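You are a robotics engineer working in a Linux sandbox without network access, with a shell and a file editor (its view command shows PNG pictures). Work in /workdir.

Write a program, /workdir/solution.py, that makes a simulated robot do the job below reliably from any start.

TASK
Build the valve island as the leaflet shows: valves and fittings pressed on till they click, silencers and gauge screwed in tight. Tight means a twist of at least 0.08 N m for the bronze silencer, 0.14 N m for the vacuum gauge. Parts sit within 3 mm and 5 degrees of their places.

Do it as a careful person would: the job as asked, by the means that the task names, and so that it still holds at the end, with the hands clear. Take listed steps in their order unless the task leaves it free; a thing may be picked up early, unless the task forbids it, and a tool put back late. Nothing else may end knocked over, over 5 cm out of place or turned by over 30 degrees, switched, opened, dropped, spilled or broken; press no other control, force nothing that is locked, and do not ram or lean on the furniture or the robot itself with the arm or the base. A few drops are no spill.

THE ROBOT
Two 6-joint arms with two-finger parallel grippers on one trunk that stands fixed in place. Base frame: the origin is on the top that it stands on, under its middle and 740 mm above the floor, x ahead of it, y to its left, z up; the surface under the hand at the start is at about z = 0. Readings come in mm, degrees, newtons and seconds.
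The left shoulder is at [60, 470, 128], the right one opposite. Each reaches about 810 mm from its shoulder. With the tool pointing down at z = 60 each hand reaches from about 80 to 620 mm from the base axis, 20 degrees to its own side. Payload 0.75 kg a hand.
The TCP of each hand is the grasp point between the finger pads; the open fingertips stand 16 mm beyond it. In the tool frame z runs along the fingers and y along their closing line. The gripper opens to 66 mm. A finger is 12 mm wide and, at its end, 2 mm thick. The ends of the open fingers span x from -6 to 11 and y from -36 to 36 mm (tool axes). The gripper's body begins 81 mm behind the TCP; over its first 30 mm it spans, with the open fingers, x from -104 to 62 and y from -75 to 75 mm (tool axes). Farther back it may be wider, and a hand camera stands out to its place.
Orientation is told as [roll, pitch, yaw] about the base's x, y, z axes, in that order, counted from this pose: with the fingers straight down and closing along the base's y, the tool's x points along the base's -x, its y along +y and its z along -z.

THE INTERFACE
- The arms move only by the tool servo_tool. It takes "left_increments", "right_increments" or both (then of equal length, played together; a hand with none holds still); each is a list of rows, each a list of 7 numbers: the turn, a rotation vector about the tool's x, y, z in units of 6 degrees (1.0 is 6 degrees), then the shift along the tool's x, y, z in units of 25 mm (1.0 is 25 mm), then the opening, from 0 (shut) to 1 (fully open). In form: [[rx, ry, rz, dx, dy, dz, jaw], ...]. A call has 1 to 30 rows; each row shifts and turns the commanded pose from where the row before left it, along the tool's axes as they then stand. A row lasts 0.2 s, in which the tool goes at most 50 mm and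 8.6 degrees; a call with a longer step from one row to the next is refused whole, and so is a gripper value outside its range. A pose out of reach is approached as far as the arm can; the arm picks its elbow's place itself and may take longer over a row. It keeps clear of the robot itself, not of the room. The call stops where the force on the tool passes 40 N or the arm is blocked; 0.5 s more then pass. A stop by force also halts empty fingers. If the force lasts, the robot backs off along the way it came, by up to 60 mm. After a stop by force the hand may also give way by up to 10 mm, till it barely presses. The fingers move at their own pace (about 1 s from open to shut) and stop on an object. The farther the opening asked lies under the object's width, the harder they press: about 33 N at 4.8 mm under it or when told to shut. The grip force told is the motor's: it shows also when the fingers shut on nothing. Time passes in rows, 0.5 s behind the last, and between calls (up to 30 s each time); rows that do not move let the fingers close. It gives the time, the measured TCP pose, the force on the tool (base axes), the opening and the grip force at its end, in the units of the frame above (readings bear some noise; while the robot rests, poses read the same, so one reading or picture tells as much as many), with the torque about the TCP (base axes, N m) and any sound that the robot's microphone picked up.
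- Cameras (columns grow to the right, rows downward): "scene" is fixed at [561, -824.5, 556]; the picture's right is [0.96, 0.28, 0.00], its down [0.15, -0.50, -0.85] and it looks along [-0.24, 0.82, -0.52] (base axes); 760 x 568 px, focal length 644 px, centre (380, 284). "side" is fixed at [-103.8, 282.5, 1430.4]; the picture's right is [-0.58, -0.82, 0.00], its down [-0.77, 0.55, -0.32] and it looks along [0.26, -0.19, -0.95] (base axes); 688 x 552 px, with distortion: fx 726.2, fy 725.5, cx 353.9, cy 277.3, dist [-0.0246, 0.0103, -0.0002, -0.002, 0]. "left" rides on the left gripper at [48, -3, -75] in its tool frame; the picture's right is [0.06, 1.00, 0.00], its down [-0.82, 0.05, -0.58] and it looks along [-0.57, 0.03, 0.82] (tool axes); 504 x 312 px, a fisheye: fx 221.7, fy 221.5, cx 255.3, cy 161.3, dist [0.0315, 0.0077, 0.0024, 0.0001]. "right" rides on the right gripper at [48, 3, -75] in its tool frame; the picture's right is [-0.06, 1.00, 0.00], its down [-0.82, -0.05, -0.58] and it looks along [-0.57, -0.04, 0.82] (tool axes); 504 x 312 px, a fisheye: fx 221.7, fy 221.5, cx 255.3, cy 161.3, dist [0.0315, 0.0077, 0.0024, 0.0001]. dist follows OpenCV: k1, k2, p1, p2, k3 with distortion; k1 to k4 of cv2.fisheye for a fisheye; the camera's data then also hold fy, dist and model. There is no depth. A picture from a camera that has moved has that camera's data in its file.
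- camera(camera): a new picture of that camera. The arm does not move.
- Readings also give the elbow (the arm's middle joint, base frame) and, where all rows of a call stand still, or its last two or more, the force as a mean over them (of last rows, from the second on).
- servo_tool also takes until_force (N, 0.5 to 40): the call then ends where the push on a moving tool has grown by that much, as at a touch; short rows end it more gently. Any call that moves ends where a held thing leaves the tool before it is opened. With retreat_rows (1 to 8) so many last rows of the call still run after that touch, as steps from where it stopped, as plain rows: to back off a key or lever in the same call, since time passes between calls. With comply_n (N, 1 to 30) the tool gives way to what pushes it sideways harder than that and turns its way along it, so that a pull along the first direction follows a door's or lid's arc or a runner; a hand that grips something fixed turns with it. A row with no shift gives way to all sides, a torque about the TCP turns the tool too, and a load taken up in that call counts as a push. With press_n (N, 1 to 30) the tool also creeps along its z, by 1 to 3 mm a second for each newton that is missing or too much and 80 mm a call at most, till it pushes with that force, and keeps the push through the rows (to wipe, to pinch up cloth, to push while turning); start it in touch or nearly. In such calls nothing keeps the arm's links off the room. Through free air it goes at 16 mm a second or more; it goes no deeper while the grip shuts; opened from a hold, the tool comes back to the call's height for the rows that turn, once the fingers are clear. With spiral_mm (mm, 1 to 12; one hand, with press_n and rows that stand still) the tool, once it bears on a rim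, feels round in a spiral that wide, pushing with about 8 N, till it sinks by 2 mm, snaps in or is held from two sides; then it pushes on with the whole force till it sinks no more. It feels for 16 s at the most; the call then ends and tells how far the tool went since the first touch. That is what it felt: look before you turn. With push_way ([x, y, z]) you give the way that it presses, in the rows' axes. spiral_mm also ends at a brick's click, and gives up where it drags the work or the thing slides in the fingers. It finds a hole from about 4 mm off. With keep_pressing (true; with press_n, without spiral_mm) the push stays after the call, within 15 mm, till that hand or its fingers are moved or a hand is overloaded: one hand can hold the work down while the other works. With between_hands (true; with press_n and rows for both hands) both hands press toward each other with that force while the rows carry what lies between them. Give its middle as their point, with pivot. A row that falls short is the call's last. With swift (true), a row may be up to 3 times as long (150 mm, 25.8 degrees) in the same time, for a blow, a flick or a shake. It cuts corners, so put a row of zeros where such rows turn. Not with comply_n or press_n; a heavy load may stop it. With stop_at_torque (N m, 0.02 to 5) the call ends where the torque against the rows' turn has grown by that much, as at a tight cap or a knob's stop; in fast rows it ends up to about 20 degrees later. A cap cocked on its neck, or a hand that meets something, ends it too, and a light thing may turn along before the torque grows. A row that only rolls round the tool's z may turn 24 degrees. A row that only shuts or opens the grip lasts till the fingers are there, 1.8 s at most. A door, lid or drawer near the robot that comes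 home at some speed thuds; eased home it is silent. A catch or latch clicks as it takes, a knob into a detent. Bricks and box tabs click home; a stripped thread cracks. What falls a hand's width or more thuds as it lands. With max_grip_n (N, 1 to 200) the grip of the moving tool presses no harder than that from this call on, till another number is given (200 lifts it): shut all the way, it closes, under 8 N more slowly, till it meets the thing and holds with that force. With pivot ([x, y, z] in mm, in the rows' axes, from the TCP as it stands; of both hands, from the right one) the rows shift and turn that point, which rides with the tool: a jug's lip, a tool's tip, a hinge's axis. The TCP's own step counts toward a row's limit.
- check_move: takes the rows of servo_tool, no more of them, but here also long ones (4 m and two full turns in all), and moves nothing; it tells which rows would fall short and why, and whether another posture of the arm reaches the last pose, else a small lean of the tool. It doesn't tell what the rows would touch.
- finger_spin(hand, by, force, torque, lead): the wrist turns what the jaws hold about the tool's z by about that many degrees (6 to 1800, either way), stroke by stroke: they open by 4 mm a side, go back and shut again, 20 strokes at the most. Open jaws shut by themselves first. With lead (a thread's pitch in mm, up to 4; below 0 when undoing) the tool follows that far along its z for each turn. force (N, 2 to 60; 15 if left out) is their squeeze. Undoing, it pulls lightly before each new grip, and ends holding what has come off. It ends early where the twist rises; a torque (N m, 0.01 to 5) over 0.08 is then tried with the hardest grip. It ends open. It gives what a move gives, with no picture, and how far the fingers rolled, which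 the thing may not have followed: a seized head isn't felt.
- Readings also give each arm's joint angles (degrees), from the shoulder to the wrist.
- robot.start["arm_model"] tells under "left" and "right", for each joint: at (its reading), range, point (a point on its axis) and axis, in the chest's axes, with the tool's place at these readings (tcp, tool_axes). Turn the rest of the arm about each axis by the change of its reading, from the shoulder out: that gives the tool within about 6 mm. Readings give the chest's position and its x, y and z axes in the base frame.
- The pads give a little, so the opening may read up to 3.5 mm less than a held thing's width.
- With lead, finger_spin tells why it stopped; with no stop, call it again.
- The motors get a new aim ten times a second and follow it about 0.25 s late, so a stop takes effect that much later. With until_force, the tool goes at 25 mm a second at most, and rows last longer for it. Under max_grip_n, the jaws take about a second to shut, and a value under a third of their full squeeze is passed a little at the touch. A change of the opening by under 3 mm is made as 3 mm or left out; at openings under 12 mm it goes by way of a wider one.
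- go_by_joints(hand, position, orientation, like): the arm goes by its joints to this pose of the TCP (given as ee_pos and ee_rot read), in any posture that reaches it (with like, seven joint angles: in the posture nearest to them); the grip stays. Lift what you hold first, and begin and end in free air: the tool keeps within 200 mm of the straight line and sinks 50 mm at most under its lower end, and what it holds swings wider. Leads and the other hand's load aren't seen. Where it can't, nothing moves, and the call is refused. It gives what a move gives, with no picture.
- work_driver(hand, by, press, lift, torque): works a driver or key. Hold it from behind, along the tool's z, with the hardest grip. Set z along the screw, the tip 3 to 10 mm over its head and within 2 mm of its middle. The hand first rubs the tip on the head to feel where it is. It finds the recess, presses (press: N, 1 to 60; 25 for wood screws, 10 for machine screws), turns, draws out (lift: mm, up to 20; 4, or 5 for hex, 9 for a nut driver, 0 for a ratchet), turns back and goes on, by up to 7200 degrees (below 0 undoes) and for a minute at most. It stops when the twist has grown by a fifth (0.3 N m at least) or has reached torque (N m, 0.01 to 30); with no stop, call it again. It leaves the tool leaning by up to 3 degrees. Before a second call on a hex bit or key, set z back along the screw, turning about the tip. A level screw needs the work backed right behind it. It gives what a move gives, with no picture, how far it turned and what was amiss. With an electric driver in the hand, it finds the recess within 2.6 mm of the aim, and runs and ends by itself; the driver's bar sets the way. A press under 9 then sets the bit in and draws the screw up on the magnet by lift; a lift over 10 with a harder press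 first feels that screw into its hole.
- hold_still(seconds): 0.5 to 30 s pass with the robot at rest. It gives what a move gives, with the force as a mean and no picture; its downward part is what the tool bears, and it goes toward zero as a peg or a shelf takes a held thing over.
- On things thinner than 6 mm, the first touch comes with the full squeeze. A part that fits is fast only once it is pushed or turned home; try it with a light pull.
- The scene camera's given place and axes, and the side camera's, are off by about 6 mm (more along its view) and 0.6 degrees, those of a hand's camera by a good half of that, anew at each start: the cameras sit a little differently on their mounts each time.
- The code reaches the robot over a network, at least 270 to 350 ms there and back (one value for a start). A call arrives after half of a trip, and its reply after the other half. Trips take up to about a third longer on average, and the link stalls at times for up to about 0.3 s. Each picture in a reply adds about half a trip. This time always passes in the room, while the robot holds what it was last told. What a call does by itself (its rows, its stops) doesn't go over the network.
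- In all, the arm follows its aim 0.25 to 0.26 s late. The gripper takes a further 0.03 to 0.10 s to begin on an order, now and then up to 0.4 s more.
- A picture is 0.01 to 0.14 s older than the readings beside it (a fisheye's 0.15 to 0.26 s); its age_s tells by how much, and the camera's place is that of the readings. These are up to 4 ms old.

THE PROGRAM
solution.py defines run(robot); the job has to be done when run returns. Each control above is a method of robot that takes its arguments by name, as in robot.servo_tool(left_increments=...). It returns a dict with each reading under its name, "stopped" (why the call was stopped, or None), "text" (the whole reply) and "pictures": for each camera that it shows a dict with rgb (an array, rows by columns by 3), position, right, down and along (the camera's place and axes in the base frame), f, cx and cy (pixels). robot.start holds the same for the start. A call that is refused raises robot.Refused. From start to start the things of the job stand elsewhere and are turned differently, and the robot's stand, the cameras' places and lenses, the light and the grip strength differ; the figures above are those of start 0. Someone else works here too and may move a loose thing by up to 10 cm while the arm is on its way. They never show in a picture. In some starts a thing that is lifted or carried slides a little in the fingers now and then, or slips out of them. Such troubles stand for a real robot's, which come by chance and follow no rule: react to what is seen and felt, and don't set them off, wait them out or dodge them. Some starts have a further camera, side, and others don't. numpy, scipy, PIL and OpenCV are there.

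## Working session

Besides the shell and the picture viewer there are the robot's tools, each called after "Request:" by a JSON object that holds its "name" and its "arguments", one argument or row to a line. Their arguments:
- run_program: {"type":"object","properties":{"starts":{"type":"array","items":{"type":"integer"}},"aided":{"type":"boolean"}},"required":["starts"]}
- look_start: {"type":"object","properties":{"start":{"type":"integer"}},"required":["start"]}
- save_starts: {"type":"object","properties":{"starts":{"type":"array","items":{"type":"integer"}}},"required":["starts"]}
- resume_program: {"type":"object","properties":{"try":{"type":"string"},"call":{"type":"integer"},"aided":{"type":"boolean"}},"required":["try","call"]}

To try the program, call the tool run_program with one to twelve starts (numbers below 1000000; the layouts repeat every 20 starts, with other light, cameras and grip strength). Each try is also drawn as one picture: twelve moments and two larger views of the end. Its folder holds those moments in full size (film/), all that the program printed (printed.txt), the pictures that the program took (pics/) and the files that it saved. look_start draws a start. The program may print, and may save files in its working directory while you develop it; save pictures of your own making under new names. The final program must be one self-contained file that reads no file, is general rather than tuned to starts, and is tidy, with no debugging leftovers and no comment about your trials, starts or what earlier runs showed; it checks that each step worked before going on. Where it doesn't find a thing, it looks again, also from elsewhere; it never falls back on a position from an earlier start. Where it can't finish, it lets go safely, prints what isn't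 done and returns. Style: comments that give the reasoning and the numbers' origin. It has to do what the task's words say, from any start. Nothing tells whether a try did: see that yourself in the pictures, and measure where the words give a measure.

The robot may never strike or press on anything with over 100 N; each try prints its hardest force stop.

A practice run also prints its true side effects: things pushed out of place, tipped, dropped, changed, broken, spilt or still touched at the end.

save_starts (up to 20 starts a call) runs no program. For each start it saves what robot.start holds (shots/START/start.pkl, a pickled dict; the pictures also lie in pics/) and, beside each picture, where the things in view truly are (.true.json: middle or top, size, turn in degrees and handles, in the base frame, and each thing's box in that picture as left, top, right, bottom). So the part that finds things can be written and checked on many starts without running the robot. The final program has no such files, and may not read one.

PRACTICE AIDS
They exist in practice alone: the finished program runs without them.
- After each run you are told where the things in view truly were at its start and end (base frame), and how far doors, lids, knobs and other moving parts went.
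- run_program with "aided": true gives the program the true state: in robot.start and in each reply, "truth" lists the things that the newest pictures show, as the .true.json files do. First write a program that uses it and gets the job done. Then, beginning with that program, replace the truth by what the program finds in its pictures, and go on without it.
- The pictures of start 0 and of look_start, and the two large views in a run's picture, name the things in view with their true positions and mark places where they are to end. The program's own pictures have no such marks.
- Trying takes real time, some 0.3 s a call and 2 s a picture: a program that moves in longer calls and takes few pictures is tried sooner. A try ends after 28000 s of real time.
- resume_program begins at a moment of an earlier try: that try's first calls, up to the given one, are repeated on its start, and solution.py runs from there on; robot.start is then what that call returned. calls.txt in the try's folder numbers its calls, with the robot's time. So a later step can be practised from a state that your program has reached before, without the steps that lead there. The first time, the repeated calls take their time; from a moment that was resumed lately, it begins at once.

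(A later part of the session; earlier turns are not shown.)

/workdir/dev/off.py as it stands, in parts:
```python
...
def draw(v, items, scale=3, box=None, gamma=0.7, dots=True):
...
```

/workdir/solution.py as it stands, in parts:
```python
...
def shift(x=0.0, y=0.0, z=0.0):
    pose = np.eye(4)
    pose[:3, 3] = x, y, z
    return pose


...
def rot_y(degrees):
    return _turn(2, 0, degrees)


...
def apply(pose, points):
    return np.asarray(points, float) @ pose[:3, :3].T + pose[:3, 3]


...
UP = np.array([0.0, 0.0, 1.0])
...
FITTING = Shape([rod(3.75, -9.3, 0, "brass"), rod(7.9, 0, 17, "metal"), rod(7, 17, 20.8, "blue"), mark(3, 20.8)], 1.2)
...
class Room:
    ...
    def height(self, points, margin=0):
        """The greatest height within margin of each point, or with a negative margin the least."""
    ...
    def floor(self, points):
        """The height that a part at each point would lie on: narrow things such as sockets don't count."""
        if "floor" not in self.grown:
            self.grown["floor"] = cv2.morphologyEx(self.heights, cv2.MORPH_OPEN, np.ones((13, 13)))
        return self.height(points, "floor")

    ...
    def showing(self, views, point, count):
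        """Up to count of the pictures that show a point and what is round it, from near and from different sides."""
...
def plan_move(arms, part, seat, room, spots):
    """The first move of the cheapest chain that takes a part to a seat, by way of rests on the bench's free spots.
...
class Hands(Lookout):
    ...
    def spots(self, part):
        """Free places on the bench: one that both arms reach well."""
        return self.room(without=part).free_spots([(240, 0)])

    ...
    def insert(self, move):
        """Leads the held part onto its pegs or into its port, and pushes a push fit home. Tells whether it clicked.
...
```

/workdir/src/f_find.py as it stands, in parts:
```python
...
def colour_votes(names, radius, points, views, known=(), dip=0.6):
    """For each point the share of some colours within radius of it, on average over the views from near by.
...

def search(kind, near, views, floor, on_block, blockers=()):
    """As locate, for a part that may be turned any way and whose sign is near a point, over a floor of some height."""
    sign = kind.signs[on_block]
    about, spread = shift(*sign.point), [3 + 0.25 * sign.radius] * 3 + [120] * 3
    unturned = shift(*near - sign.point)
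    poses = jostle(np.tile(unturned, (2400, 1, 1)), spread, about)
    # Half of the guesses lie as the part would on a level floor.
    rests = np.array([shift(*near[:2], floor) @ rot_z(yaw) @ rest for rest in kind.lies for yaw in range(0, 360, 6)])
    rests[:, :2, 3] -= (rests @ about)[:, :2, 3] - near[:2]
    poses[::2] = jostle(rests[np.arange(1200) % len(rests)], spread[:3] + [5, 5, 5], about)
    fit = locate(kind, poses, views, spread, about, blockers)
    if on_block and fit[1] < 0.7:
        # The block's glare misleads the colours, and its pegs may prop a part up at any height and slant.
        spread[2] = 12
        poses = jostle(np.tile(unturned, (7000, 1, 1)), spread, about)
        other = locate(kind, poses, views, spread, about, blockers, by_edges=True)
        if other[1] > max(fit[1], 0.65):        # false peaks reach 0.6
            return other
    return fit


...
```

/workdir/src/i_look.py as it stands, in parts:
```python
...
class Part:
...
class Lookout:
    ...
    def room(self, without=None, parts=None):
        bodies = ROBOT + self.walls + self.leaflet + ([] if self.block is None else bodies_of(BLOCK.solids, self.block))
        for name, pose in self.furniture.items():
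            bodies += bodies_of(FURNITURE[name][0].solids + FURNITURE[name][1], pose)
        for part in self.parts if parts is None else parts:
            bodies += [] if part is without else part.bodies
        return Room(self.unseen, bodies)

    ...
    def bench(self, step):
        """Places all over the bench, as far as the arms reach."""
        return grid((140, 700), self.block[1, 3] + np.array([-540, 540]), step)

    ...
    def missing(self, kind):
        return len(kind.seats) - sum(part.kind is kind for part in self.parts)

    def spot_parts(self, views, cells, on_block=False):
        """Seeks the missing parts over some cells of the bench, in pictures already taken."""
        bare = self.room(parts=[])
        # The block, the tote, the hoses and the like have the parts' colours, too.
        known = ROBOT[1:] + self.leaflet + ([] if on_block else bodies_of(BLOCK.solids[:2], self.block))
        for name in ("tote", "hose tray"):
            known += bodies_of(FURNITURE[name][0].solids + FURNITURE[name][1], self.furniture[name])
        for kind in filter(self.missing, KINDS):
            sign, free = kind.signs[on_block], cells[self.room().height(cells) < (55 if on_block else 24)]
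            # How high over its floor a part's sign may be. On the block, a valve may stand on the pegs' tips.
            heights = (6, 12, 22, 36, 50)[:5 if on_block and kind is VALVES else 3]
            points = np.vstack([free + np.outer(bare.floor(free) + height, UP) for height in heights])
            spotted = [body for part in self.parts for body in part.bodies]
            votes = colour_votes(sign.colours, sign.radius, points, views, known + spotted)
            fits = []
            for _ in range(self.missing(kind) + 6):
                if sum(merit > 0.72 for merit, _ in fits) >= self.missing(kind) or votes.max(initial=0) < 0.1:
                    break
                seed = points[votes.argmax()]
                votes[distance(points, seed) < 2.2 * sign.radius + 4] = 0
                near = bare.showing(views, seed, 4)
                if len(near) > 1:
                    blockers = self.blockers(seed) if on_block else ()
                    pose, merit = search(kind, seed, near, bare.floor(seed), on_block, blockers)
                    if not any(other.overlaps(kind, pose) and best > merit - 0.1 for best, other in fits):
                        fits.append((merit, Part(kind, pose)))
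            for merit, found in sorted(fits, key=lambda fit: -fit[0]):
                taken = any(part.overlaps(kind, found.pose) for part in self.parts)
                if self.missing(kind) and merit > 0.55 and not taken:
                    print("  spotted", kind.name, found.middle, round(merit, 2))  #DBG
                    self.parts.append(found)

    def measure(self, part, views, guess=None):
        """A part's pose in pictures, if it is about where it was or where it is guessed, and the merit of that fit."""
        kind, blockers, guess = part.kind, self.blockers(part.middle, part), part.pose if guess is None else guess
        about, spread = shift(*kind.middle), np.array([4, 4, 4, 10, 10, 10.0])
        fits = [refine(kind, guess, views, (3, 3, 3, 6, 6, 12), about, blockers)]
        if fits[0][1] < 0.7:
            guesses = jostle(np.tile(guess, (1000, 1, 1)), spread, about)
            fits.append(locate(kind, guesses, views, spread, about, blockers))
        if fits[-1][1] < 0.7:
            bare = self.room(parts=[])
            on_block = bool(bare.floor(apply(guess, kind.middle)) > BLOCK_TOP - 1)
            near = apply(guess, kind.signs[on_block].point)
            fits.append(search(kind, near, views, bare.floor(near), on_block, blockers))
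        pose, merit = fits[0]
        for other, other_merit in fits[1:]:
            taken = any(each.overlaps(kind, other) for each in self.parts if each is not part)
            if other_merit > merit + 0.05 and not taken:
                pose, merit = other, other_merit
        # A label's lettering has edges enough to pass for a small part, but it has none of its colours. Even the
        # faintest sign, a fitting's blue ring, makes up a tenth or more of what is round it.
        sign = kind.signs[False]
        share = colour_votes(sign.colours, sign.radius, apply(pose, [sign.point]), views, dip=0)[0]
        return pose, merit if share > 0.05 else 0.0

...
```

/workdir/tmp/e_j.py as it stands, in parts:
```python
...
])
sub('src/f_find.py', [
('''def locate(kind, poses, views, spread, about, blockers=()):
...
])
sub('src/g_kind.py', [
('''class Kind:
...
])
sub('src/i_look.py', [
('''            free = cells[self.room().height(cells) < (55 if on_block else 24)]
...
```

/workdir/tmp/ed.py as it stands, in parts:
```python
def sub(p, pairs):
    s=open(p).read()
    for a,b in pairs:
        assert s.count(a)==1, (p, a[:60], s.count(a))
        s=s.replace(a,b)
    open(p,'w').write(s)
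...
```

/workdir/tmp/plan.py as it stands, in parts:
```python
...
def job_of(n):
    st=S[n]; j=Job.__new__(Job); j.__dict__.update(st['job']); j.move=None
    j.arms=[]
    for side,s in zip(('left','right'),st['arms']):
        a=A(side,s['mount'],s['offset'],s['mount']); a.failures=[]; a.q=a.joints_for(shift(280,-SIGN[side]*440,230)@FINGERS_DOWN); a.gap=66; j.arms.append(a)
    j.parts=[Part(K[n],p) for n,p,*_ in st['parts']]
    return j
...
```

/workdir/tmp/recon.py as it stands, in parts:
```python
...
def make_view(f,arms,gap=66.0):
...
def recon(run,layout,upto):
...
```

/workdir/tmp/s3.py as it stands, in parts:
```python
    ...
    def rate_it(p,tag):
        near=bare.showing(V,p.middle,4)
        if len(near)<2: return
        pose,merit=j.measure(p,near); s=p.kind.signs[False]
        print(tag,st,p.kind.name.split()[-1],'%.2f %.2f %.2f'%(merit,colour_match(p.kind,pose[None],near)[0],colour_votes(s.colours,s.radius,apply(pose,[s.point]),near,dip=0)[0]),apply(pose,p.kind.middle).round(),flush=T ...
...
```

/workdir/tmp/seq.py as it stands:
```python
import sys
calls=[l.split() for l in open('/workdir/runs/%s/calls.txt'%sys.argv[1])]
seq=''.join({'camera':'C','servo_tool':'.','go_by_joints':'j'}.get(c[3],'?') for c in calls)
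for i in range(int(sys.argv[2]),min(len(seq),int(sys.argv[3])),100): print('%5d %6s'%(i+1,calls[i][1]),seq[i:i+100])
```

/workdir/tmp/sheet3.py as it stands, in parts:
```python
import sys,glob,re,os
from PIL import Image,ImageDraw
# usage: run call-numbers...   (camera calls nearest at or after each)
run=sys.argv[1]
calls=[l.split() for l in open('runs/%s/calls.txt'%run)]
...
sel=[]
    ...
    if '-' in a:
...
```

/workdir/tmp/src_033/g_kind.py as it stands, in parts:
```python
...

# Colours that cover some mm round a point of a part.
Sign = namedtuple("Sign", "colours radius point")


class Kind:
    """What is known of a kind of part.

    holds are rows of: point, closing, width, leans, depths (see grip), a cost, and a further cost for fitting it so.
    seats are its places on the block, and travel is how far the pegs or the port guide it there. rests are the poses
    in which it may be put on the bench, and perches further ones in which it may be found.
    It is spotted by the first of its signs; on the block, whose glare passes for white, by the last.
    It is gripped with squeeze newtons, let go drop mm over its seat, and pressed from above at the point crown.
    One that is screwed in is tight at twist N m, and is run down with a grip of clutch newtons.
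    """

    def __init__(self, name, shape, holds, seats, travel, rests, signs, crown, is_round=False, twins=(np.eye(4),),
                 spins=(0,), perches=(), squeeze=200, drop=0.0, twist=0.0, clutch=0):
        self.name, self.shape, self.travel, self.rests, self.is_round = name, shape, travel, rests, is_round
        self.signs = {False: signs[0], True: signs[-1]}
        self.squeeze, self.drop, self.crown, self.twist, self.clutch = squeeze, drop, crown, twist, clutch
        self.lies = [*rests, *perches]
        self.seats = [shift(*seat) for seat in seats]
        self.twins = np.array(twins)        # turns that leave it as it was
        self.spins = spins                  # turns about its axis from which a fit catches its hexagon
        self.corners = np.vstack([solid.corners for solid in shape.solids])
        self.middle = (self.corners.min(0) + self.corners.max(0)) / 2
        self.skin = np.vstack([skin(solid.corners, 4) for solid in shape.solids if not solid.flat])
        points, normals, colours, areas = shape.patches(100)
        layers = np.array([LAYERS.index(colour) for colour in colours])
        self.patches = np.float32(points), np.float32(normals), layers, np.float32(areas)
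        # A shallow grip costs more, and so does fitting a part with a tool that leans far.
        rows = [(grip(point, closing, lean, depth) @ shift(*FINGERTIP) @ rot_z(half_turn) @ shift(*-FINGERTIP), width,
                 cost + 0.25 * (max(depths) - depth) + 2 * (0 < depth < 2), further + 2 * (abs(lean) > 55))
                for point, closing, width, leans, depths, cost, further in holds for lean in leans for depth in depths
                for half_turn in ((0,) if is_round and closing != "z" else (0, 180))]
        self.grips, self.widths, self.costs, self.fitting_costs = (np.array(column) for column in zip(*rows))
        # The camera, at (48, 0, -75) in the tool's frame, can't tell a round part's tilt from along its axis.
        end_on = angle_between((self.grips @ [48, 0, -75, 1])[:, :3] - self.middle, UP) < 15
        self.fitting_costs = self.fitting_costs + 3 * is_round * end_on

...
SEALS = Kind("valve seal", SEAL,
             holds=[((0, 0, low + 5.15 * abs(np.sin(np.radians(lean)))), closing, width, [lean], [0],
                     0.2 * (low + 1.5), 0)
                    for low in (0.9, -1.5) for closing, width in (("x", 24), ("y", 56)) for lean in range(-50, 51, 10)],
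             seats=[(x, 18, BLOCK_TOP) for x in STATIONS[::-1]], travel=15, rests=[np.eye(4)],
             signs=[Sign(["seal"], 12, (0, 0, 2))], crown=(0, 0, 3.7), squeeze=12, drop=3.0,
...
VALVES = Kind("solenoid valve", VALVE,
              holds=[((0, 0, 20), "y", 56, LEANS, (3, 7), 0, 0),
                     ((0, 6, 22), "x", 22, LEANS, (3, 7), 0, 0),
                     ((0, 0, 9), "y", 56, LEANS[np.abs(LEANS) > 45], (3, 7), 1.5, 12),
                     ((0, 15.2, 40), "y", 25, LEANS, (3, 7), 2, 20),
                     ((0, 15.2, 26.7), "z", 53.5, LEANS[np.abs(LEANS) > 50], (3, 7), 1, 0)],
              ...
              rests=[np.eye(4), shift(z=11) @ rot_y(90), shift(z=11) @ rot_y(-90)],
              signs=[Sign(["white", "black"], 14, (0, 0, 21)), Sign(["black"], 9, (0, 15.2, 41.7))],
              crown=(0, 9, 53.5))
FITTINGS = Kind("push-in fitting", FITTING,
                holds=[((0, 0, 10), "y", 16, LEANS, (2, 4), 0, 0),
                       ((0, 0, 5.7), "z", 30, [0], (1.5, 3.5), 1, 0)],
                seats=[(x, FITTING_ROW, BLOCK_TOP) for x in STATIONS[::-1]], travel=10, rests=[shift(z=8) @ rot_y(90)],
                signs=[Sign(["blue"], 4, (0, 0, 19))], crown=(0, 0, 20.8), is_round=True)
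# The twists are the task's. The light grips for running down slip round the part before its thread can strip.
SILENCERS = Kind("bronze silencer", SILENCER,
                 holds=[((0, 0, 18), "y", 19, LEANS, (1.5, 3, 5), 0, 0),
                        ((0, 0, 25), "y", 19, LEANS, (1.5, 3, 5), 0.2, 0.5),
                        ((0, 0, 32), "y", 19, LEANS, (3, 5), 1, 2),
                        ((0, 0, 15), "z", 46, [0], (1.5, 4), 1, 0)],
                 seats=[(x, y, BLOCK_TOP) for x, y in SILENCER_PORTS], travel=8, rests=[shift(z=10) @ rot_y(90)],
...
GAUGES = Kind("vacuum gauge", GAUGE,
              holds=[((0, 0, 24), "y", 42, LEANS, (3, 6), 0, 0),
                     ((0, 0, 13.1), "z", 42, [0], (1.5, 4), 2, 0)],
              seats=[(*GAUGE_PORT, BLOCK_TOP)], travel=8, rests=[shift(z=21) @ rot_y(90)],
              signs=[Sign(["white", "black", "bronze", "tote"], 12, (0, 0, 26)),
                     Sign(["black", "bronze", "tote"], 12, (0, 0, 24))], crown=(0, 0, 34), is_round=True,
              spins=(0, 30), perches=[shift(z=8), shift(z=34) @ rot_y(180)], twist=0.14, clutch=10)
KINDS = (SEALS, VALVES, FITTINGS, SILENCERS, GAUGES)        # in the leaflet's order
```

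View /workdir/runs/033_start116/film.png

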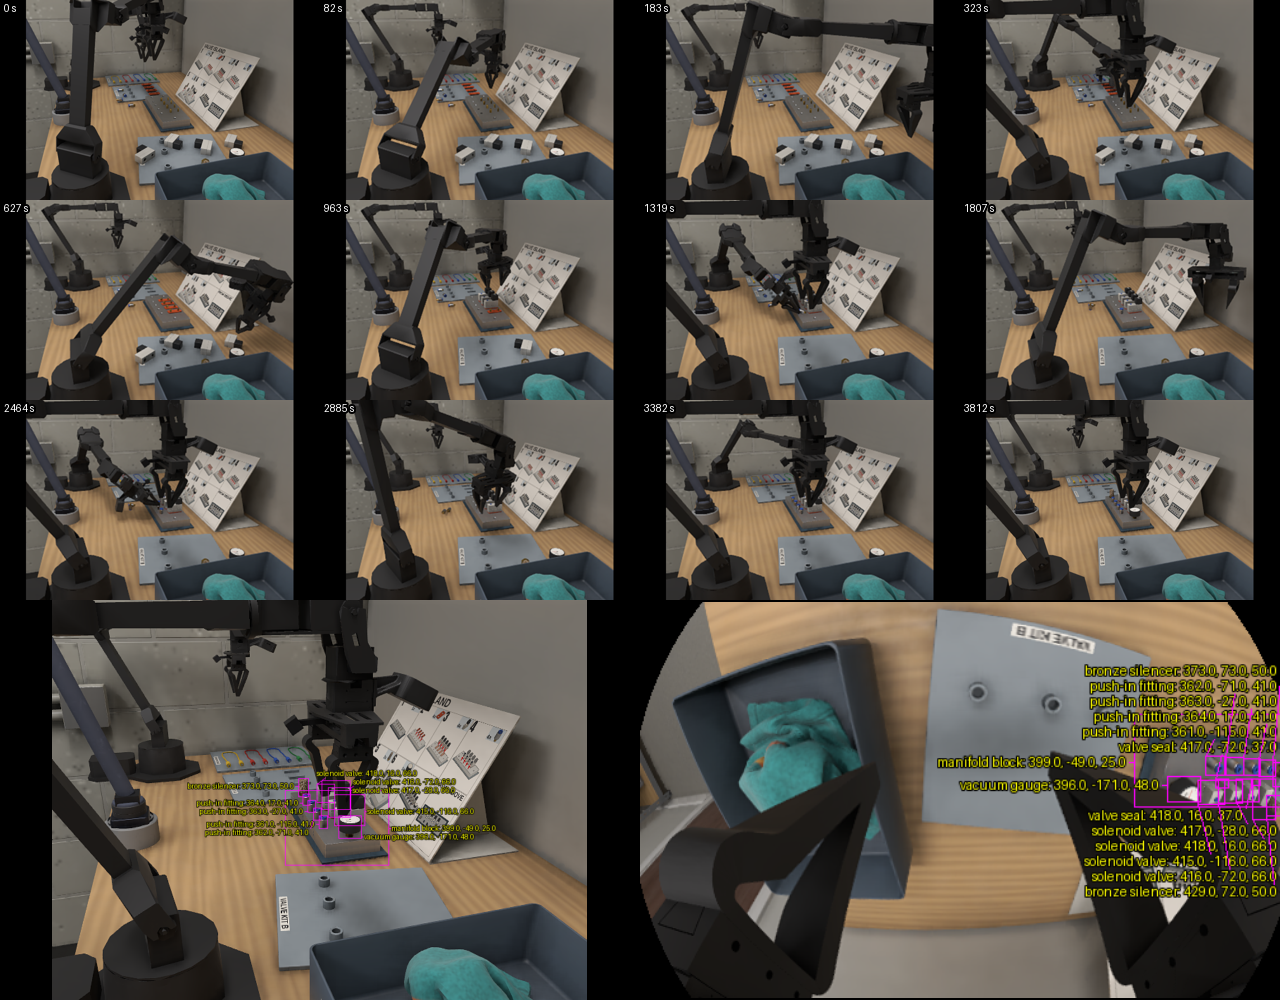

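```bash
cd /workdir; cat runs/033_start116/printed.txt; python tmp/seq.py 033_start116 200 2100; for s in 111 114 115 119; do echo $s; python tmp/seq.py 033_start$s 100 1200; done; grep -v "servo_tool$\|camera$\|go_by_joints$" runs/033_start11[16]/calls.txt | head
```

```text
Trouble: a solenoid valve has slipped out of the fingers.
Trouble: a solenoid valve is not right down.
Trouble: a push-in fitting is not made out in the hand.
Trouble: a push-in fitting is not where it was.
Trouble: a vacuum gauge is not where it was.
The valve island is built.
  201  407.8 C.....C.C.C..Cj.........C.Cj.....j............C..C.C.C.Cj.........C.Cj.....j.............C...C.C.C..
  301  570.3 Cj........C.Cj.............C...C.C.C.Cj.............C.Cj.....j..................C...j...............
  401  736.5 ..C.C..C.C.C..Cj............C.Cj................C....j..................C.C.C.C.C.Cj............C.Cj
  501  909.1 .................C....j................C.C.C.C.C.Cj.................C.C.C.C.C.C.C.C.C.C.C.C.Cj......
  601 1076.4 ......C.Cj................C....j................C.C...C.C.C.C.C.C.C.C.C.C..j...................C.C..
  701 1238.1 C.C.C...Cj.........C.Cj.....j..........j........C.....C.........C.C.C.C.C.C.C.C.C.C.C.C.C.C...C.C.C.
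  801 1410.5 C.C.C.C.C.C.C.C.C.C.C.C.C.C.C.C.C.C.C.C.C.C.C.C.C.C.C.C.C.C.C.C.C.C.C..C.C.C.C.C.C.C.C.C.C.C.C.C.C.C
  901 1612.2 .C.C.C.C.C.C.C.C.C.C.C.C..C.C.C.C.C.C.C.C.C..C.C.C...Cj..........C.Cj.................C..C.C.C.C.C.C
 1001 1818.8 .C.C.C.C.C.C.C.C.C.C.C.C.C.C.C.C.C.C.C.C.C.C.C.C..C.C.C.C.C.C.C.C.C.C.C.C.C.C.C.C.C.C.C.C.C.C.C.C.C.
 1101 2018.4 C..C.C.C.C.C.C.C.C.C..C.C.C..Cj.........C.C.......C.C.C.C.C.C.C.C.C.C.C.C.C.C.C.C.C.C.C.C.C.C.C.C.C.
 1201 2227.3 C.C.C.C..C.C.C.C.C.C.C.C.C.C.C.C.C.C.C.C.C.C.C.C.C.C.C.C.C.C.C.C.C.C..C.C.C.C.C.C.C.C.C.C.C.C...Cj..
 1301 2442.8 .......C.Cj..........j.........C...C.C.C.C.C.C.C.C.C.C.C.C.C.C.C.C.C.C.C.C.C.C.C.C.C.C.C..C.C.C.C.C.
 1401 2627.5 C.C.C.C.C.C.C.C.C.C.C.C.C.C.C.C.C.C.C.C.C.C.C..C.C.C.C.C.C.C.C.C.C..C.C.C...Cj..........C.C........C
 1501 2831.0 .C.C.C.C.C.C.C.C.C.C.C.C.C.C.C.C.C.C.C.C.C.C.C.C.C..C.C.C.C.C.C.C.C.C.C.C.C.C.C.C.C.C.C.C.C.C.C.C.C.
 1601 3028.4 C.C.C.C.C..Cj..........C.Cj.....j...................C..C.C.C..Cj..........C.Cj................C...C.
 1701 3200.5 C.C..Cj..........C.C.......C.C.C...Cj..........C.Cj...........C..C.Cj...............................
 1801 3384.0 .....C...C.C.C...Cj............C.C...........C.C.C...Cj..........C.Cj..........C..C..Cj.............
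 1901 3572.1 ......................C...C.C.C...C.C.C.C.C.C.C.C.C.C.C.C.C...Cj..........C.Cj..........C..C..Cj....
 2001 3746.1 ................................C....
111
  101  201.4 C.C.C.C.C.C.C.C.C.C.C.C.C..C.C.C.C.Cj.........C.Cj..............C..C.C.C.Cj..........C.Cj...........
  201  403.6 .C..C.C.C..Cj.........C.Cj...........C...C.C.C..Cj.........C.Cj..............C...C.C.C.Cj...........
  301  561.6 .C.Cj................C...j...............C.C..C.C.C.Cj............C.Cj................C...j.........
  401  735.4 .......C.C..C.C.C.Cj............C.C.......C.C.C.Cj............C..Cj.....j.................C....j....
  501  910.6 ............C.C.C.C.C.Cj............C.C.......C.C.C.Cj............C..Cj................C....j.......
  601 1076.2 .........C.C..C.C.C..Cj..........C.Cj.....j..........j........C...C.C.C...Cj..........C..Cj.........
  701 1248.9 .j........C...C.C.C...Cj.........C.C.......C.C.C...Cj...........C.Cj...............C..C.....j.......
  801 1421.0 ............C.C..j......................C.C.C.C.C...Cj..........C.C......C.C.C...Cj.........C.Cj....
  901 1588.0 .............C...C.C.C...Cj..........C.Cj..........C..C...Cj...................................C...C
 1001 1777.5 .C.C...Cj............C..Cj.....j...........C..C...Cj......................................C...C.C.C.
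 1101 1956.4 ..Cj..................C.Cj..........C..C.Cj..........................................C....
114
  101  216.6 C.C.C.C.C.C.C.C.C.C.C.C.C.C.C.C.C.C.C.C.C.C.Cj.........C.Cj.....j............C...C.C.C.Cj.........C.
  201  409.2 Cj...........C..C.C.C.Cj........C.Cj............C..C.C.C..Cj.........C.Cj.....j............C...C.C.C
  301  572.0 .Cj.............C.Cj.................C...j................C.C..C.C.C..Cj............C..Cj...........
  401  743.6 ......C...j...............C.C..C.C.C.Cj............C.Cj.....j................C...j.................C
  501  916.3 .C..C.C.C.Cj...........C.Cj.................C....j..................C.C..C.C.C...Cj..........C.Cj...
  601 1086.1 ..............C...C.C.C...Cj.........C.Cj..................C...C.C.C...Cj..........C.Cj.............
  701 1247.5 ....C...C.C.C.C.C...Cj.........C.Cj...................C...C.C.C..Cj...........C......C.C.C.C.C.C.C.C
  801 1431.2 .C.C.C...Cj..........C.C.......C.C.C...Cj..........C.Cj..........C..C.Cj............................
  901 1621.6 .....C...C.C.C...Cj............................C.C.........C.C.C...Cj...........C.Cj.........C..C.Cj
 1001 1790.0 .....................................C...C.C.C...Cj...........C.Cj.........C..C.Cj..................
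 1101 1971.8 .................C....
115
  101  206.0 C..C.C.C.C.C.C.C.C.C.C.C.C.C.C.C.C.C.C.C.C.C.C.C.C.C.Cj........C.C......C.C.C..Cj.........C.Cj......
  201  406.1 .....C...C.C.C.Cj........C.Cj.....j.............C...C.C.C.Cj.........C.Cj...........C.C.C.C.Cj......
  301  553.2 ...C.Cj...........C...C.C.C.Cj.............C.Cj...............C...j...............C.C.C.C.C.Cj......
  401  718.5 ......C..Cj................C....j...............C.C.C.C.C..Cj............C.Cj..............C....j...
  501  879.2 .............C.C.C.C.C.Cj...........C......C.C.C.C.C.C.C.C.C.C.C.C.Cj............C.C......C.C.C.Cj..
  601 1047.3 ..........C..Cj...............C....j.................C.C..C.C.C..Cj.........C.Cj.....j..............
  701 1194.9 ...C...C.C.C..Cj..........C.Cj.....j.................C...C.C.C...Cj.........C.Cj.................C..
  801 1352.0 .C.C.C..Cj..........C.Cj.................C...C.C.C...Cj...........C.Cj.........C..C...Cj............
  901 1524.9 ......................C...C.C.C...Cj...........C.Cj..........C..C...Cj..............................
 1001 1699.4 .....C...C.C.C..Cj...........C.Cj.........C..C.Cj...................................C....
119
  101  212.6 .C.C.C.C.C.C.C.C.C.C.C.C.C.C.C.C.C.C.C.C.C.Cj.........C.Cj.....j.............C...C.C.C.Cj.........C.
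  201  402.1 C.....C.C.C.Cj........C.Cj...........C.C.C.C..Cj........C.Cj............C..C.C.C..Cj........C.Cj....
  301  564.6 .......C...C.C.C.Cj............C.Cj.....j.................C...j.................C.C..C.C.C.Cj.......
  401  738.5 ......C.Cj...............C...j.................C.C..C.C.C.Cj............C.C.....C.C.C.Cj............
  501  915.7 C..Cj...............C...j...............C.C..C.C.C.Cj............C..C......C.C.C.Cj............C..Cj
  601 1096.2 .................C....j..............C.C..C.C.C...Cj.........C.......C.C.C.C.C.C.C.C.C.C.C.C.C...Cj.
  701 1276.4 .........C.Cj.................C...C.C.C...Cj..........C..Cj...................C...C.C.C..Cj.........
  801 1439.6 ..C.Cj...................C..C.C.C..Cj.........C.C......C.C.C...Cj.........C.Cj..........j.......C...
  901 1613.2 C.C.C...Cj..........C.C......C.C.C...Cj...........C.Cj.........C..C.Cj..............................
 1001 1796.2 .......C...C.C.C...Cj...........C.Cj.....j.........C..C...Cj...................................C...C
 1101 1968.8 .C.C...Cj...........C.Cj..........C..C.Cj...................................C....
```

```bash
cd /workdir && python tmp/sheet3.py 033_start116 720-790 && cp tmp/sheet.png tmp/b.png && python tmp/sheet3.py 033_start116 1590-1660
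```

```text
17
17
```

View /workdir/tmp/b.png

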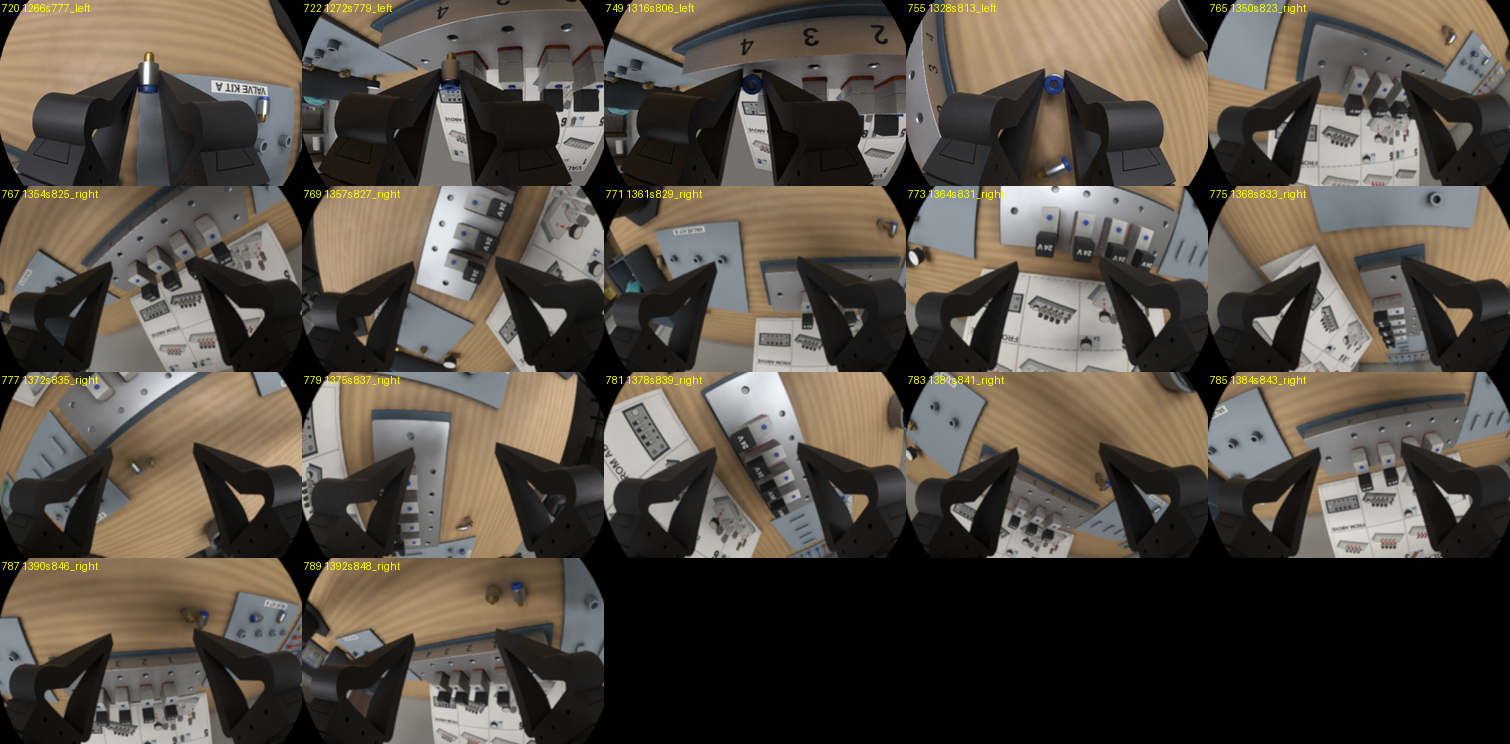

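View /workdir/tmp/sheet.png

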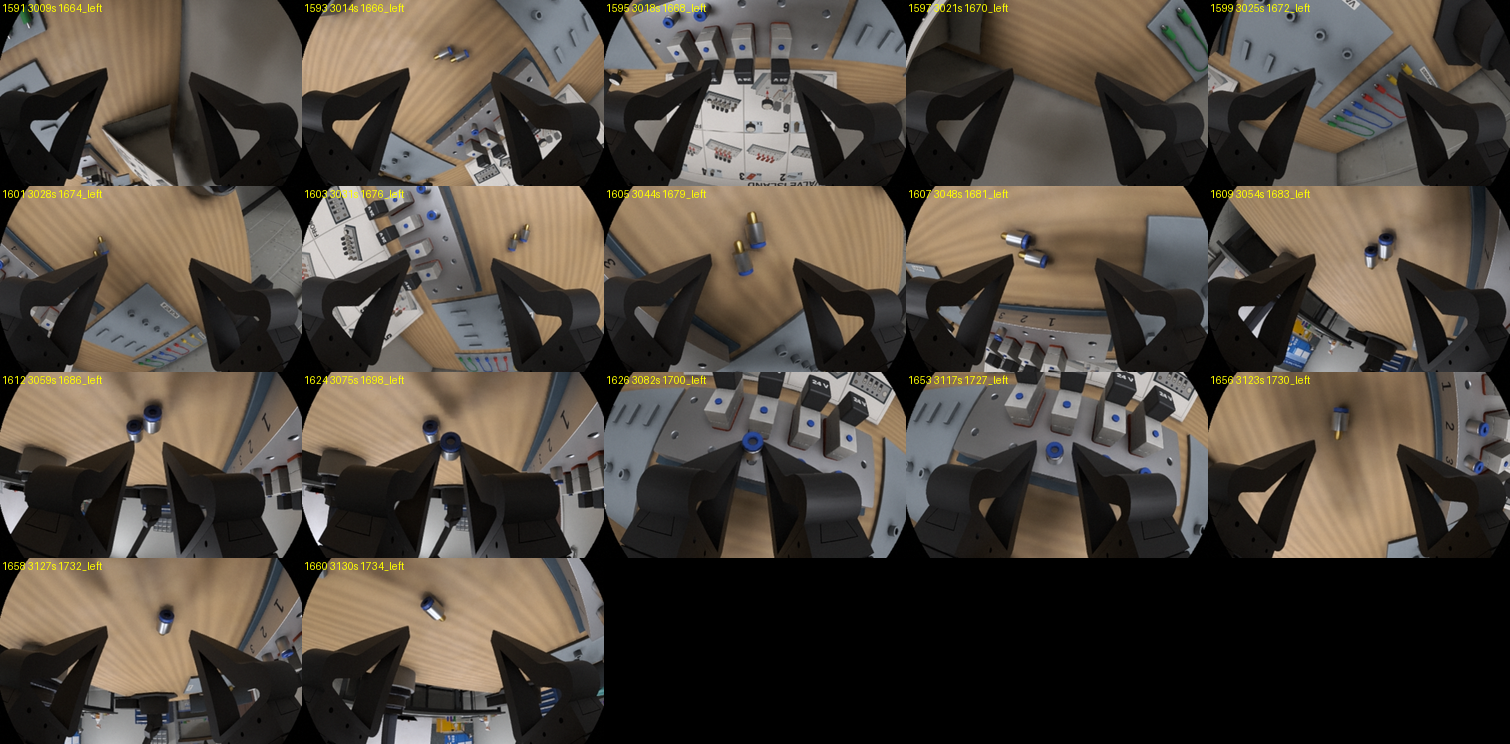

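```bash
cd /workdir && python - <<'E'
import sys; sys.path.insert(0,'tmp')
from ed import sub
sub('src/g_kind.py',[
('''# Colours that cover some mm round a point of a part.
Sign = namedtuple("Sign", "colours radius point")
''','''# Colours that cover some mm round a point of a part, and the heights over the floor at which that point is sought.
Sign = namedtuple("Sign", "colours radius point heights", defaults=[(6, 12, 22)])
'''),
('''    It is spotted by the first of its signs; on the block, whose glare passes for white, by the last.
''','''    It is spotted by its signs. On the block, whose glare passes for white, only block_sign or the first one counts.
'''),
('''spins=(0,), perches=(), squeeze=200, drop=0.0, twist=0.0, clutch=0):''','''spins=(0,), perches=(), block_sign=None, squeeze=200, drop=0.0, twist=0.0, clutch=0):'''),
('''{False: signs[0], True: signs[-1]}''','''{False: signs, True: [block_sign or signs[0]]}'''),
('''              signs=[Sign(["white", "black"], 14, (0, 0, 21)), Sign(["black"], 9, (0, 15.2, 41.7))],
              crown=(0, 9, 53.5))
FITTINGS''','''              signs=[Sign(["white", "black"], 14, (0, 0, 21))], crown=(0, 9, 53.5),
              block_sign=Sign(["black"], 9, (0, 15.2, 41.7), (6, 12, 22, 36, 50)))      # it may stand on the pegs' tips
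# A fitting that stands on its blue end shows only its brass stem.
FITTINGS'''),
('''                signs=[Sign(["blue"], 4, (0, 0, 19))], crown=(0, 0, 20.8), is_round=True)
''','''                signs=[Sign(["blue"], 4, (0, 0, 19)), Sign(["brass"], 3, (0, 0, -6), (27,))], crown=(0, 0, 20.8),
                is_round=True, perches=[shift(z=20.8) @ rot_y(180)])
'''),
('''              signs=[Sign(["white", "black", "bronze", "tote"], 12, (0, 0, 26)),
                     Sign(["black", "bronze", "tote"], 12, (0, 0, 24))], crown=(0, 0, 34), is_round=True,
''','''              signs=[Sign(["white", "black", "bronze", "tote"], 12, (0, 0, 26))],
              block_sign=Sign(["black", "bronze", "tote"], 12, (0, 0, 24)), crown=(0, 0, 34), is_round=True,
''')])
sub('src/f_find.py',[('''def search(kind, near, views, floor, on_block, blockers=()):''','''def search(kind, sign, near, views, floor, on_block, blockers=()):'''),
('''    sign = kind.signs[on_block]
''','')])
sub('src/i_look.py',[('''        for kind in filter(self.missing, KINDS):
            sign, free = kind.signs[on_block], cells[self.room().height(cells) < (55 if on_block else 24)]
            # How high over its floor a part's sign may be. On the block, a valve may stand on the pegs' tips.
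            heights = (6, 12, 22, 36, 50)[:5 if on_block and kind is VALVES else 3]
            points = np.vstack([free + np.outer(bare.floor(free) + height, UP) for height in heights])
''','''        # A second sign is less telling, and so is followed only when the other parts are known.
        signs = [(kind, sign) for rank in (0, 1) for kind in KINDS for sign in kind.signs[on_block][rank:rank + 1]]
        for kind, sign in filter(lambda entry: self.missing(entry[0]), signs):
            free = cells[self.room().height(cells) < (55 if on_block else 24)]
            points = np.vstack([free + np.outer(bare.floor(free) + height, UP) for height in sign.heights])
'''),
('''search(kind, seed, near, bare.floor(seed), on_block, blockers)''','''search(kind, sign, seed, near, bare.floor(seed), on_block, blockers)'''),
('''            near = apply(guess, kind.signs[on_block].point)
            fits.append(search(kind, near, views, bare.floor(near), on_block, blockers))
''','''            sign = kind.signs[on_block][0]
            near = apply(guess, sign.point)
            fits.append(search(kind, sign, near, views, bare.floor(near), on_block, blockers))
'''),
('''        sign = kind.signs[False]
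        share = colour_votes(sign.colours, sign.radius, apply(pose, [sign.point]), views, dip=0)[0]
''','''        share = max(colour_votes(sign.colours, sign.radius, apply(pose, [sign.point]), views, dip=0)[0]
                    for sign in kind.signs[False])
''')])
E
./build.sh; cp solution.py tmp/solution_034_draft.py; cp tmp/solution_033.py solution.py
cat > tmp/s7.py <<'E'
import sys,io,contextlib; sys.path.insert(0,'tmp')
from recon import *
with contextlib.redirect_stdout(io.StringIO()): j,arms,P=recon('033_start116',36,140)
d=j.block[:3,3]-job_of(36).block[:3,3]
for p in j.parts: p.pose=shift(*d)@p.pose
F=[p for p in j.parts if p.kind is FITTINGS]; print([p.middle for p in F])
base=[p for p in j.parts if p.kind in (SILENCERS,GAUGES)]
for k,n in ((SEALS,4),(VALVES,4)):
    for i in range(n): p=Part(k,j.block@k.seats[i]); p.seat,p.fast,p.checked=i,True,True; base.append(p)
def vs(a,b): return [v for v in (make_view(P[c],arms) for c in P if a<=c<=b) if np.isfinite(v.q).all()]
for a,b in eval(sys.argv[1]):
    j.parts=list(base); V=vs(a,b); t=time.time(); print('--',a,b,len(V))
    j.spot_parts(V,j.bench(4))
    for p in j.parts[len(base):]:
        near=j.room(parts=[]).showing(V,p.middle,4); pose,merit=j.measure(p,near)
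        print(p.middle,p.pose[:3,2],'measure %.2f'%merit,[round(float(colour_votes(s.colours,s.radius,apply(pose,[s.point]),near,dip=0)[0]),2) for s in FITTINGS.signs[False]])
        if p.pose[2,2]<-.7:
            m=plan_move(j.arms,p,j.block@FITTINGS.seats[0],j.room(without=p),j.spots(p)); print('   plan',m and (m.arm.side,m.to_seat,m.cost,m.width,m.gap))
            cv2.imwrite('tmp/a%d.png'%a,np.hstack([draw(v,[(FITTING,pose)],4,80) for v in near]))
    print('%.0fs'%(time.time()-t),flush=True)
E
python tmp/s7.py "((795,926),(1012,1102))" > tmp/s7a.txt 2>&1 & python tmp/s7.py "((1148,1270),(1336,1446))" > tmp/s7b.txt 2>&1; wait; cat tmp/s7a.txt tmp/s7b.txt
```

```text
[array([235.03, 139.02,  15.33]), array([281.09,  68.78,   8.12]), array([267.91, 196.01,  15.34]), array([261.21, 281.78,  15.59])]
-- 795 926 65
  spotted push-in fitting [266.17 188.1   16.72] 0.89
  spotted push-in fitting [256.62 275.17  16.41] 0.87
  spotted push-in fitting [281.43  70.     6.28] 0.78
[266.17 188.1   16.72] [ 0.2  -0.98 -0.  ] measure 0.88 [0.45, 0.37]
[256.62 275.17  16.41] [-0.99  0.09  0.04] measure 0.84 [0.37, 0.41]
[281.43  70.     6.28] [-1.    0.   -0.03] measure 0.79 [0.45, 0.43]
9s
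-- 1012 1102 45
  spotted push-in fitting [281.2   68.64   8.28] 0.97
  spotted push-in fitting [256.67 275.05  16.35] 0.8
  spotted push-in fitting [269.27  38.47  15.22] 0.86
[281.2   68.64   8.28] [-1.    0.02 -0.02] measure 0.98 [0.39, 0.51]
[256.67 275.05  16.35] [-1.    0.08  0.02] measure 0.80 [0.46, 0.32]
[269.27  38.47  15.22] [-0.    0.01 -1.  ] measure 0.85 [0.0, 0.45]
   plan ('left', np.False_, np.float64(22.094615546281656), np.int64(16), np.int64(28))
8s
[array([235.03, 139.02,  15.33]), array([281.09,  68.78,   8.12]), array([267.91, 196.01,  15.34]), array([261.21, 281.78,  15.59])]
-- 1148 1270 59
  spotted push-in fitting [281.    68.39   8.3 ] 0.95
  spotted push-in fitting [235.53   3.1    8.53] 0.91
  spotted push-in fitting [269.24  38.49  15.04] 0.8
[281.    68.39   8.3 ] [-1.    0.01  0.02] measure 0.95 [0.39, 0.49]
[235.53   3.1    8.53] [ 0.87  0.5  -0.  ] measure 0.90 [0.36, 0.51]
[269.24  38.49  15.04] [-0.02  0.04 -1.  ] measure 0.80 [0.0, 0.5]
   plan ('left', np.False_, np.float64(20.58409975184147), np.int64(16), np.int64(28))
9s
-- 1336 1446 55
  spotted push-in fitting [280.98  68.61   8.12] 0.98
  spotted push-in fitting [269.26  38.59  15.04] 0.82
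[280.98  68.61   8.12] [-1.    0.01  0.02] measure 0.98 [0.37, 0.58]
[269.26  38.59  15.04] [ 0.    0.02 -1.  ] measure 0.82 [0.0, 0.47]
   plan ('left', np.False_, np.float64(22.44721109210394), np.int64(16), np.int64(28))
8s
```

```bash
cd /workdir && cat > tmp/s8.py <<'E'
import sys; sys.argv=['','()']; exec(open('tmp/s7.py').read())
import lib
old=lib.search
def loud(kind,sign,near,*a):
    r=old(kind,sign,near,*a); print('   seed',sign.colours,near,'-> %.2f'%r[1],apply(r[0],kind.middle),r[0][:3,2]); return r
lib.search=loud
for a,b in ((795,926),(765,790),(1500,1604)):
    j.parts=list(base); V=vs(a,b); print('--',a,b); j.spot_parts(V,j.bench(4))
    print(colour_votes(['brass'],3,np.array([[269,38.5,27.]]),V))
E
python tmp/s8.py > tmp/s8.txt 2>&1 & sed -i "s/s=p.kind.signs\[False\]/s=p.kind.signs[False][-1]/" tmp/s3.py; timeout 100 python tmp/s3.py 101 102 104 105 106 107 108 110 > tmp/s3a.txt 2>&1; wait; cat tmp/s8.txt; awk '($1=="ghost" && ($4>0.3 || $3=="fitting")) || ($1=="real" && $4<0.7) || ($1!="real" && $1!="ghost")' tmp/s3a.txt; python - <<'E'
import cv2,numpy as np
cv2.imwrite('/workdir/tmp/a.png',np.vstack([cv2.imread('/workdir/tmp/a%d.png'%a) for a in (1012,1148,1336)]))
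E
```

```text
[array([235.03, 139.02,  15.33]), array([281.09,  68.78,   8.12]), array([267.91, 196.01,  15.34]), array([261.21, 281.78,  15.59])]
-- 795 926
   seed ['blue'] [268.  172.7  20. ] -> 0.89 [266.17 188.1   16.72] [ 0.2  -0.98 -0.  ]
   seed ['blue'] [268.   68.7  12. ] -> 0.78 [281.43  70.     6.28] [-1.    0.   -0.03]
   seed ['blue'] [244.  276.7  20. ] -> 0.87 [256.62 275.17  16.41] [-0.99  0.09  0.04]
  spotted push-in fitting [266.17 188.1   16.72] 0.89
  spotted push-in fitting [256.62 275.17  16.41] 0.87
  spotted push-in fitting [281.43  70.     6.28] 0.78
   seed ['brass'] [268.   40.7  27. ] -> 0.51 [270.06  40.31  14.7 ] [ 0.14  0.17 -0.98]
   seed ['brass'] [672.  180.7  27. ] -> 0.19 [696.38 171.19  22.23] [ 0.58 -0.36 -0.73]
   seed ['brass'] [684.  180.7  27. ] -> 0.20 [705.4  158.5    1.97] [ 0.56 -0.8  -0.21]
   seed ['brass'] [ 528.  -587.3   27. ] -> 0.12 [ 520.46 -598.01   -1.61] [-0.23 -0.72 -0.65]
   seed ['brass'] [ 532.  -571.3   27. ] -> 0.10 [ 520.22 -591.34   -6.31] [-0.25 -0.65 -0.72]
   seed ['brass'] [652.  180.7  27. ] -> 0.09 [656.42 170.31   5.45] [ 0.36 -0.53 -0.77]
   seed ['brass'] [664.  188.7  27. ] -> 0.08 [685.59 169.45  18.19] [ 0.69 -0.52 -0.5 ]
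[0.5]
-- 765 790
   seed ['blue'] [268.   68.7   6. ] -> 0.73 [280.85  69.34   8.07] [-1.    0.01 -0.02]
   seed ['blue'] [256.   60.7  22. ] -> 0.72 [280.86  69.4    8.05] [-1.    0.01 -0.03]
  spotted push-in fitting [280.85  69.34   8.07] 0.73
   seed ['brass'] [268.   40.7  27. ] -> 0.45 [268.84  39.13  14.97] [ 0.02  0.01 -1.  ]
   seed ['brass'] [260.   32.7  27. ] -> 0.44 [268.86  39.12  15.01] [ 0.03  0.01 -1.  ]
[0.64]
-- 1500 1604
   seed ['blue'] [240.   16.7  12. ] -> 0.92 [233.86   3.98   8.02] [ 0.43  0.9  -0.  ]
   seed ['blue'] [264.   28.7  12. ] -> 0.92 [258.36  16.62   7.8 ] [0.39 0.92 0.01]
  spotted push-in fitting [258.36  16.62   7.8 ] 0.92
  spotted push-in fitting [233.86   3.98   8.02] 0.92
   seed ['brass'] [676.  180.7  27. ] -> 0.13 [690.02 171.72   6.66] [ 0.6  -0.28 -0.75]
   seed ['brass'] [660.  184.7  27. ] -> 0.11 [682.96 169.56   1.11] [ 0.96 -0.03 -0.28]
   seed ['brass'] [700.  180.7  27. ] -> 0.15 [710.55 160.44   0.16] [ 0.37 -0.83 -0.42]
   seed ['brass'] [ 528.  -587.3   27. ] -> 0.09 [ 519.77 -598.95   -3.36] [-0.28 -0.63 -0.73]
   seed ['brass'] [688.  180.7  27. ] -> 0.13 [701.92 163.63   2.6 ] [ 0.74 -0.66 -0.12]
   seed ['brass'] [700.  192.7  27. ] -> 0.05 [720.18 214.63  46.72] [0.95 0.29 0.08]
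   seed ['brass'] [648.  184.7  27. ] -> 0.08 [656.6  167.55  -1.2 ] [ 0.31 -0.49 -0.82]
   seed ['brass'] [668.  192.7  27. ] -> 0.12 [682.03 170.09   1.23] [ 0.82 -0.23 -0.52]
[0.]
ghost 101 fitting 0.00 -0.04 0.00 [239. 392.   6.]
ghost 101 valve 0.32 -0.20 0.21 [217. 684.  -4.]
ghost 101 fitting 0.00 -0.13 0.00 [215. 656.   9.]
ghost 102 valve 0.32 -0.18 0.30 [252. 311.   2.]
ghost 102 fitting 0.00 0.01 0.00 [251. 267.   8.]
ghost 102 fitting 0.00 0.01 0.00 [217. 551.   8.]
real 104 fitting 0.67 0.27 0.40 [475. 372.  16.]
ghost 104 fitting 0.00 -0.05 0.00 [237. 311.   7.]
ghost 104 fitting 0.00 0.03 0.00 [214. 558.   8.]
ghost 105 valve 0.35 -0.18 0.26 [249. 307.  -5.]
ghost 105 fitting 0.00 0.02 0.00 [251. 279.  15.]
ghost 105 silencer 0.35 -0.50 0.20 [250. 297.  19.]
ghost 105 fitting 0.00 0.05 0.00 [216. 560.   4.]
ghost 105 silencer 0.52 -0.12 0.31 [214. 566.   1.]
ghost 106 fitting 0.00 -0.02 0.00 [249. 301.   8.]
ghost 106 valve 0.32 -0.08 0.34 [225. 584.   1.]
ghost 106 fitting 0.00 0.00 0.00 [222. 543.   9.]
ghost 107 fitting 0.00 -0.00 0.00 [234. 394.   6.]
ghost 107 fitting 0.00 -0.04 0.00 [ 254. -229.    8.]
ghost 107 fitting 0.00 0.03 0.00 [209. 676.   9.]
```

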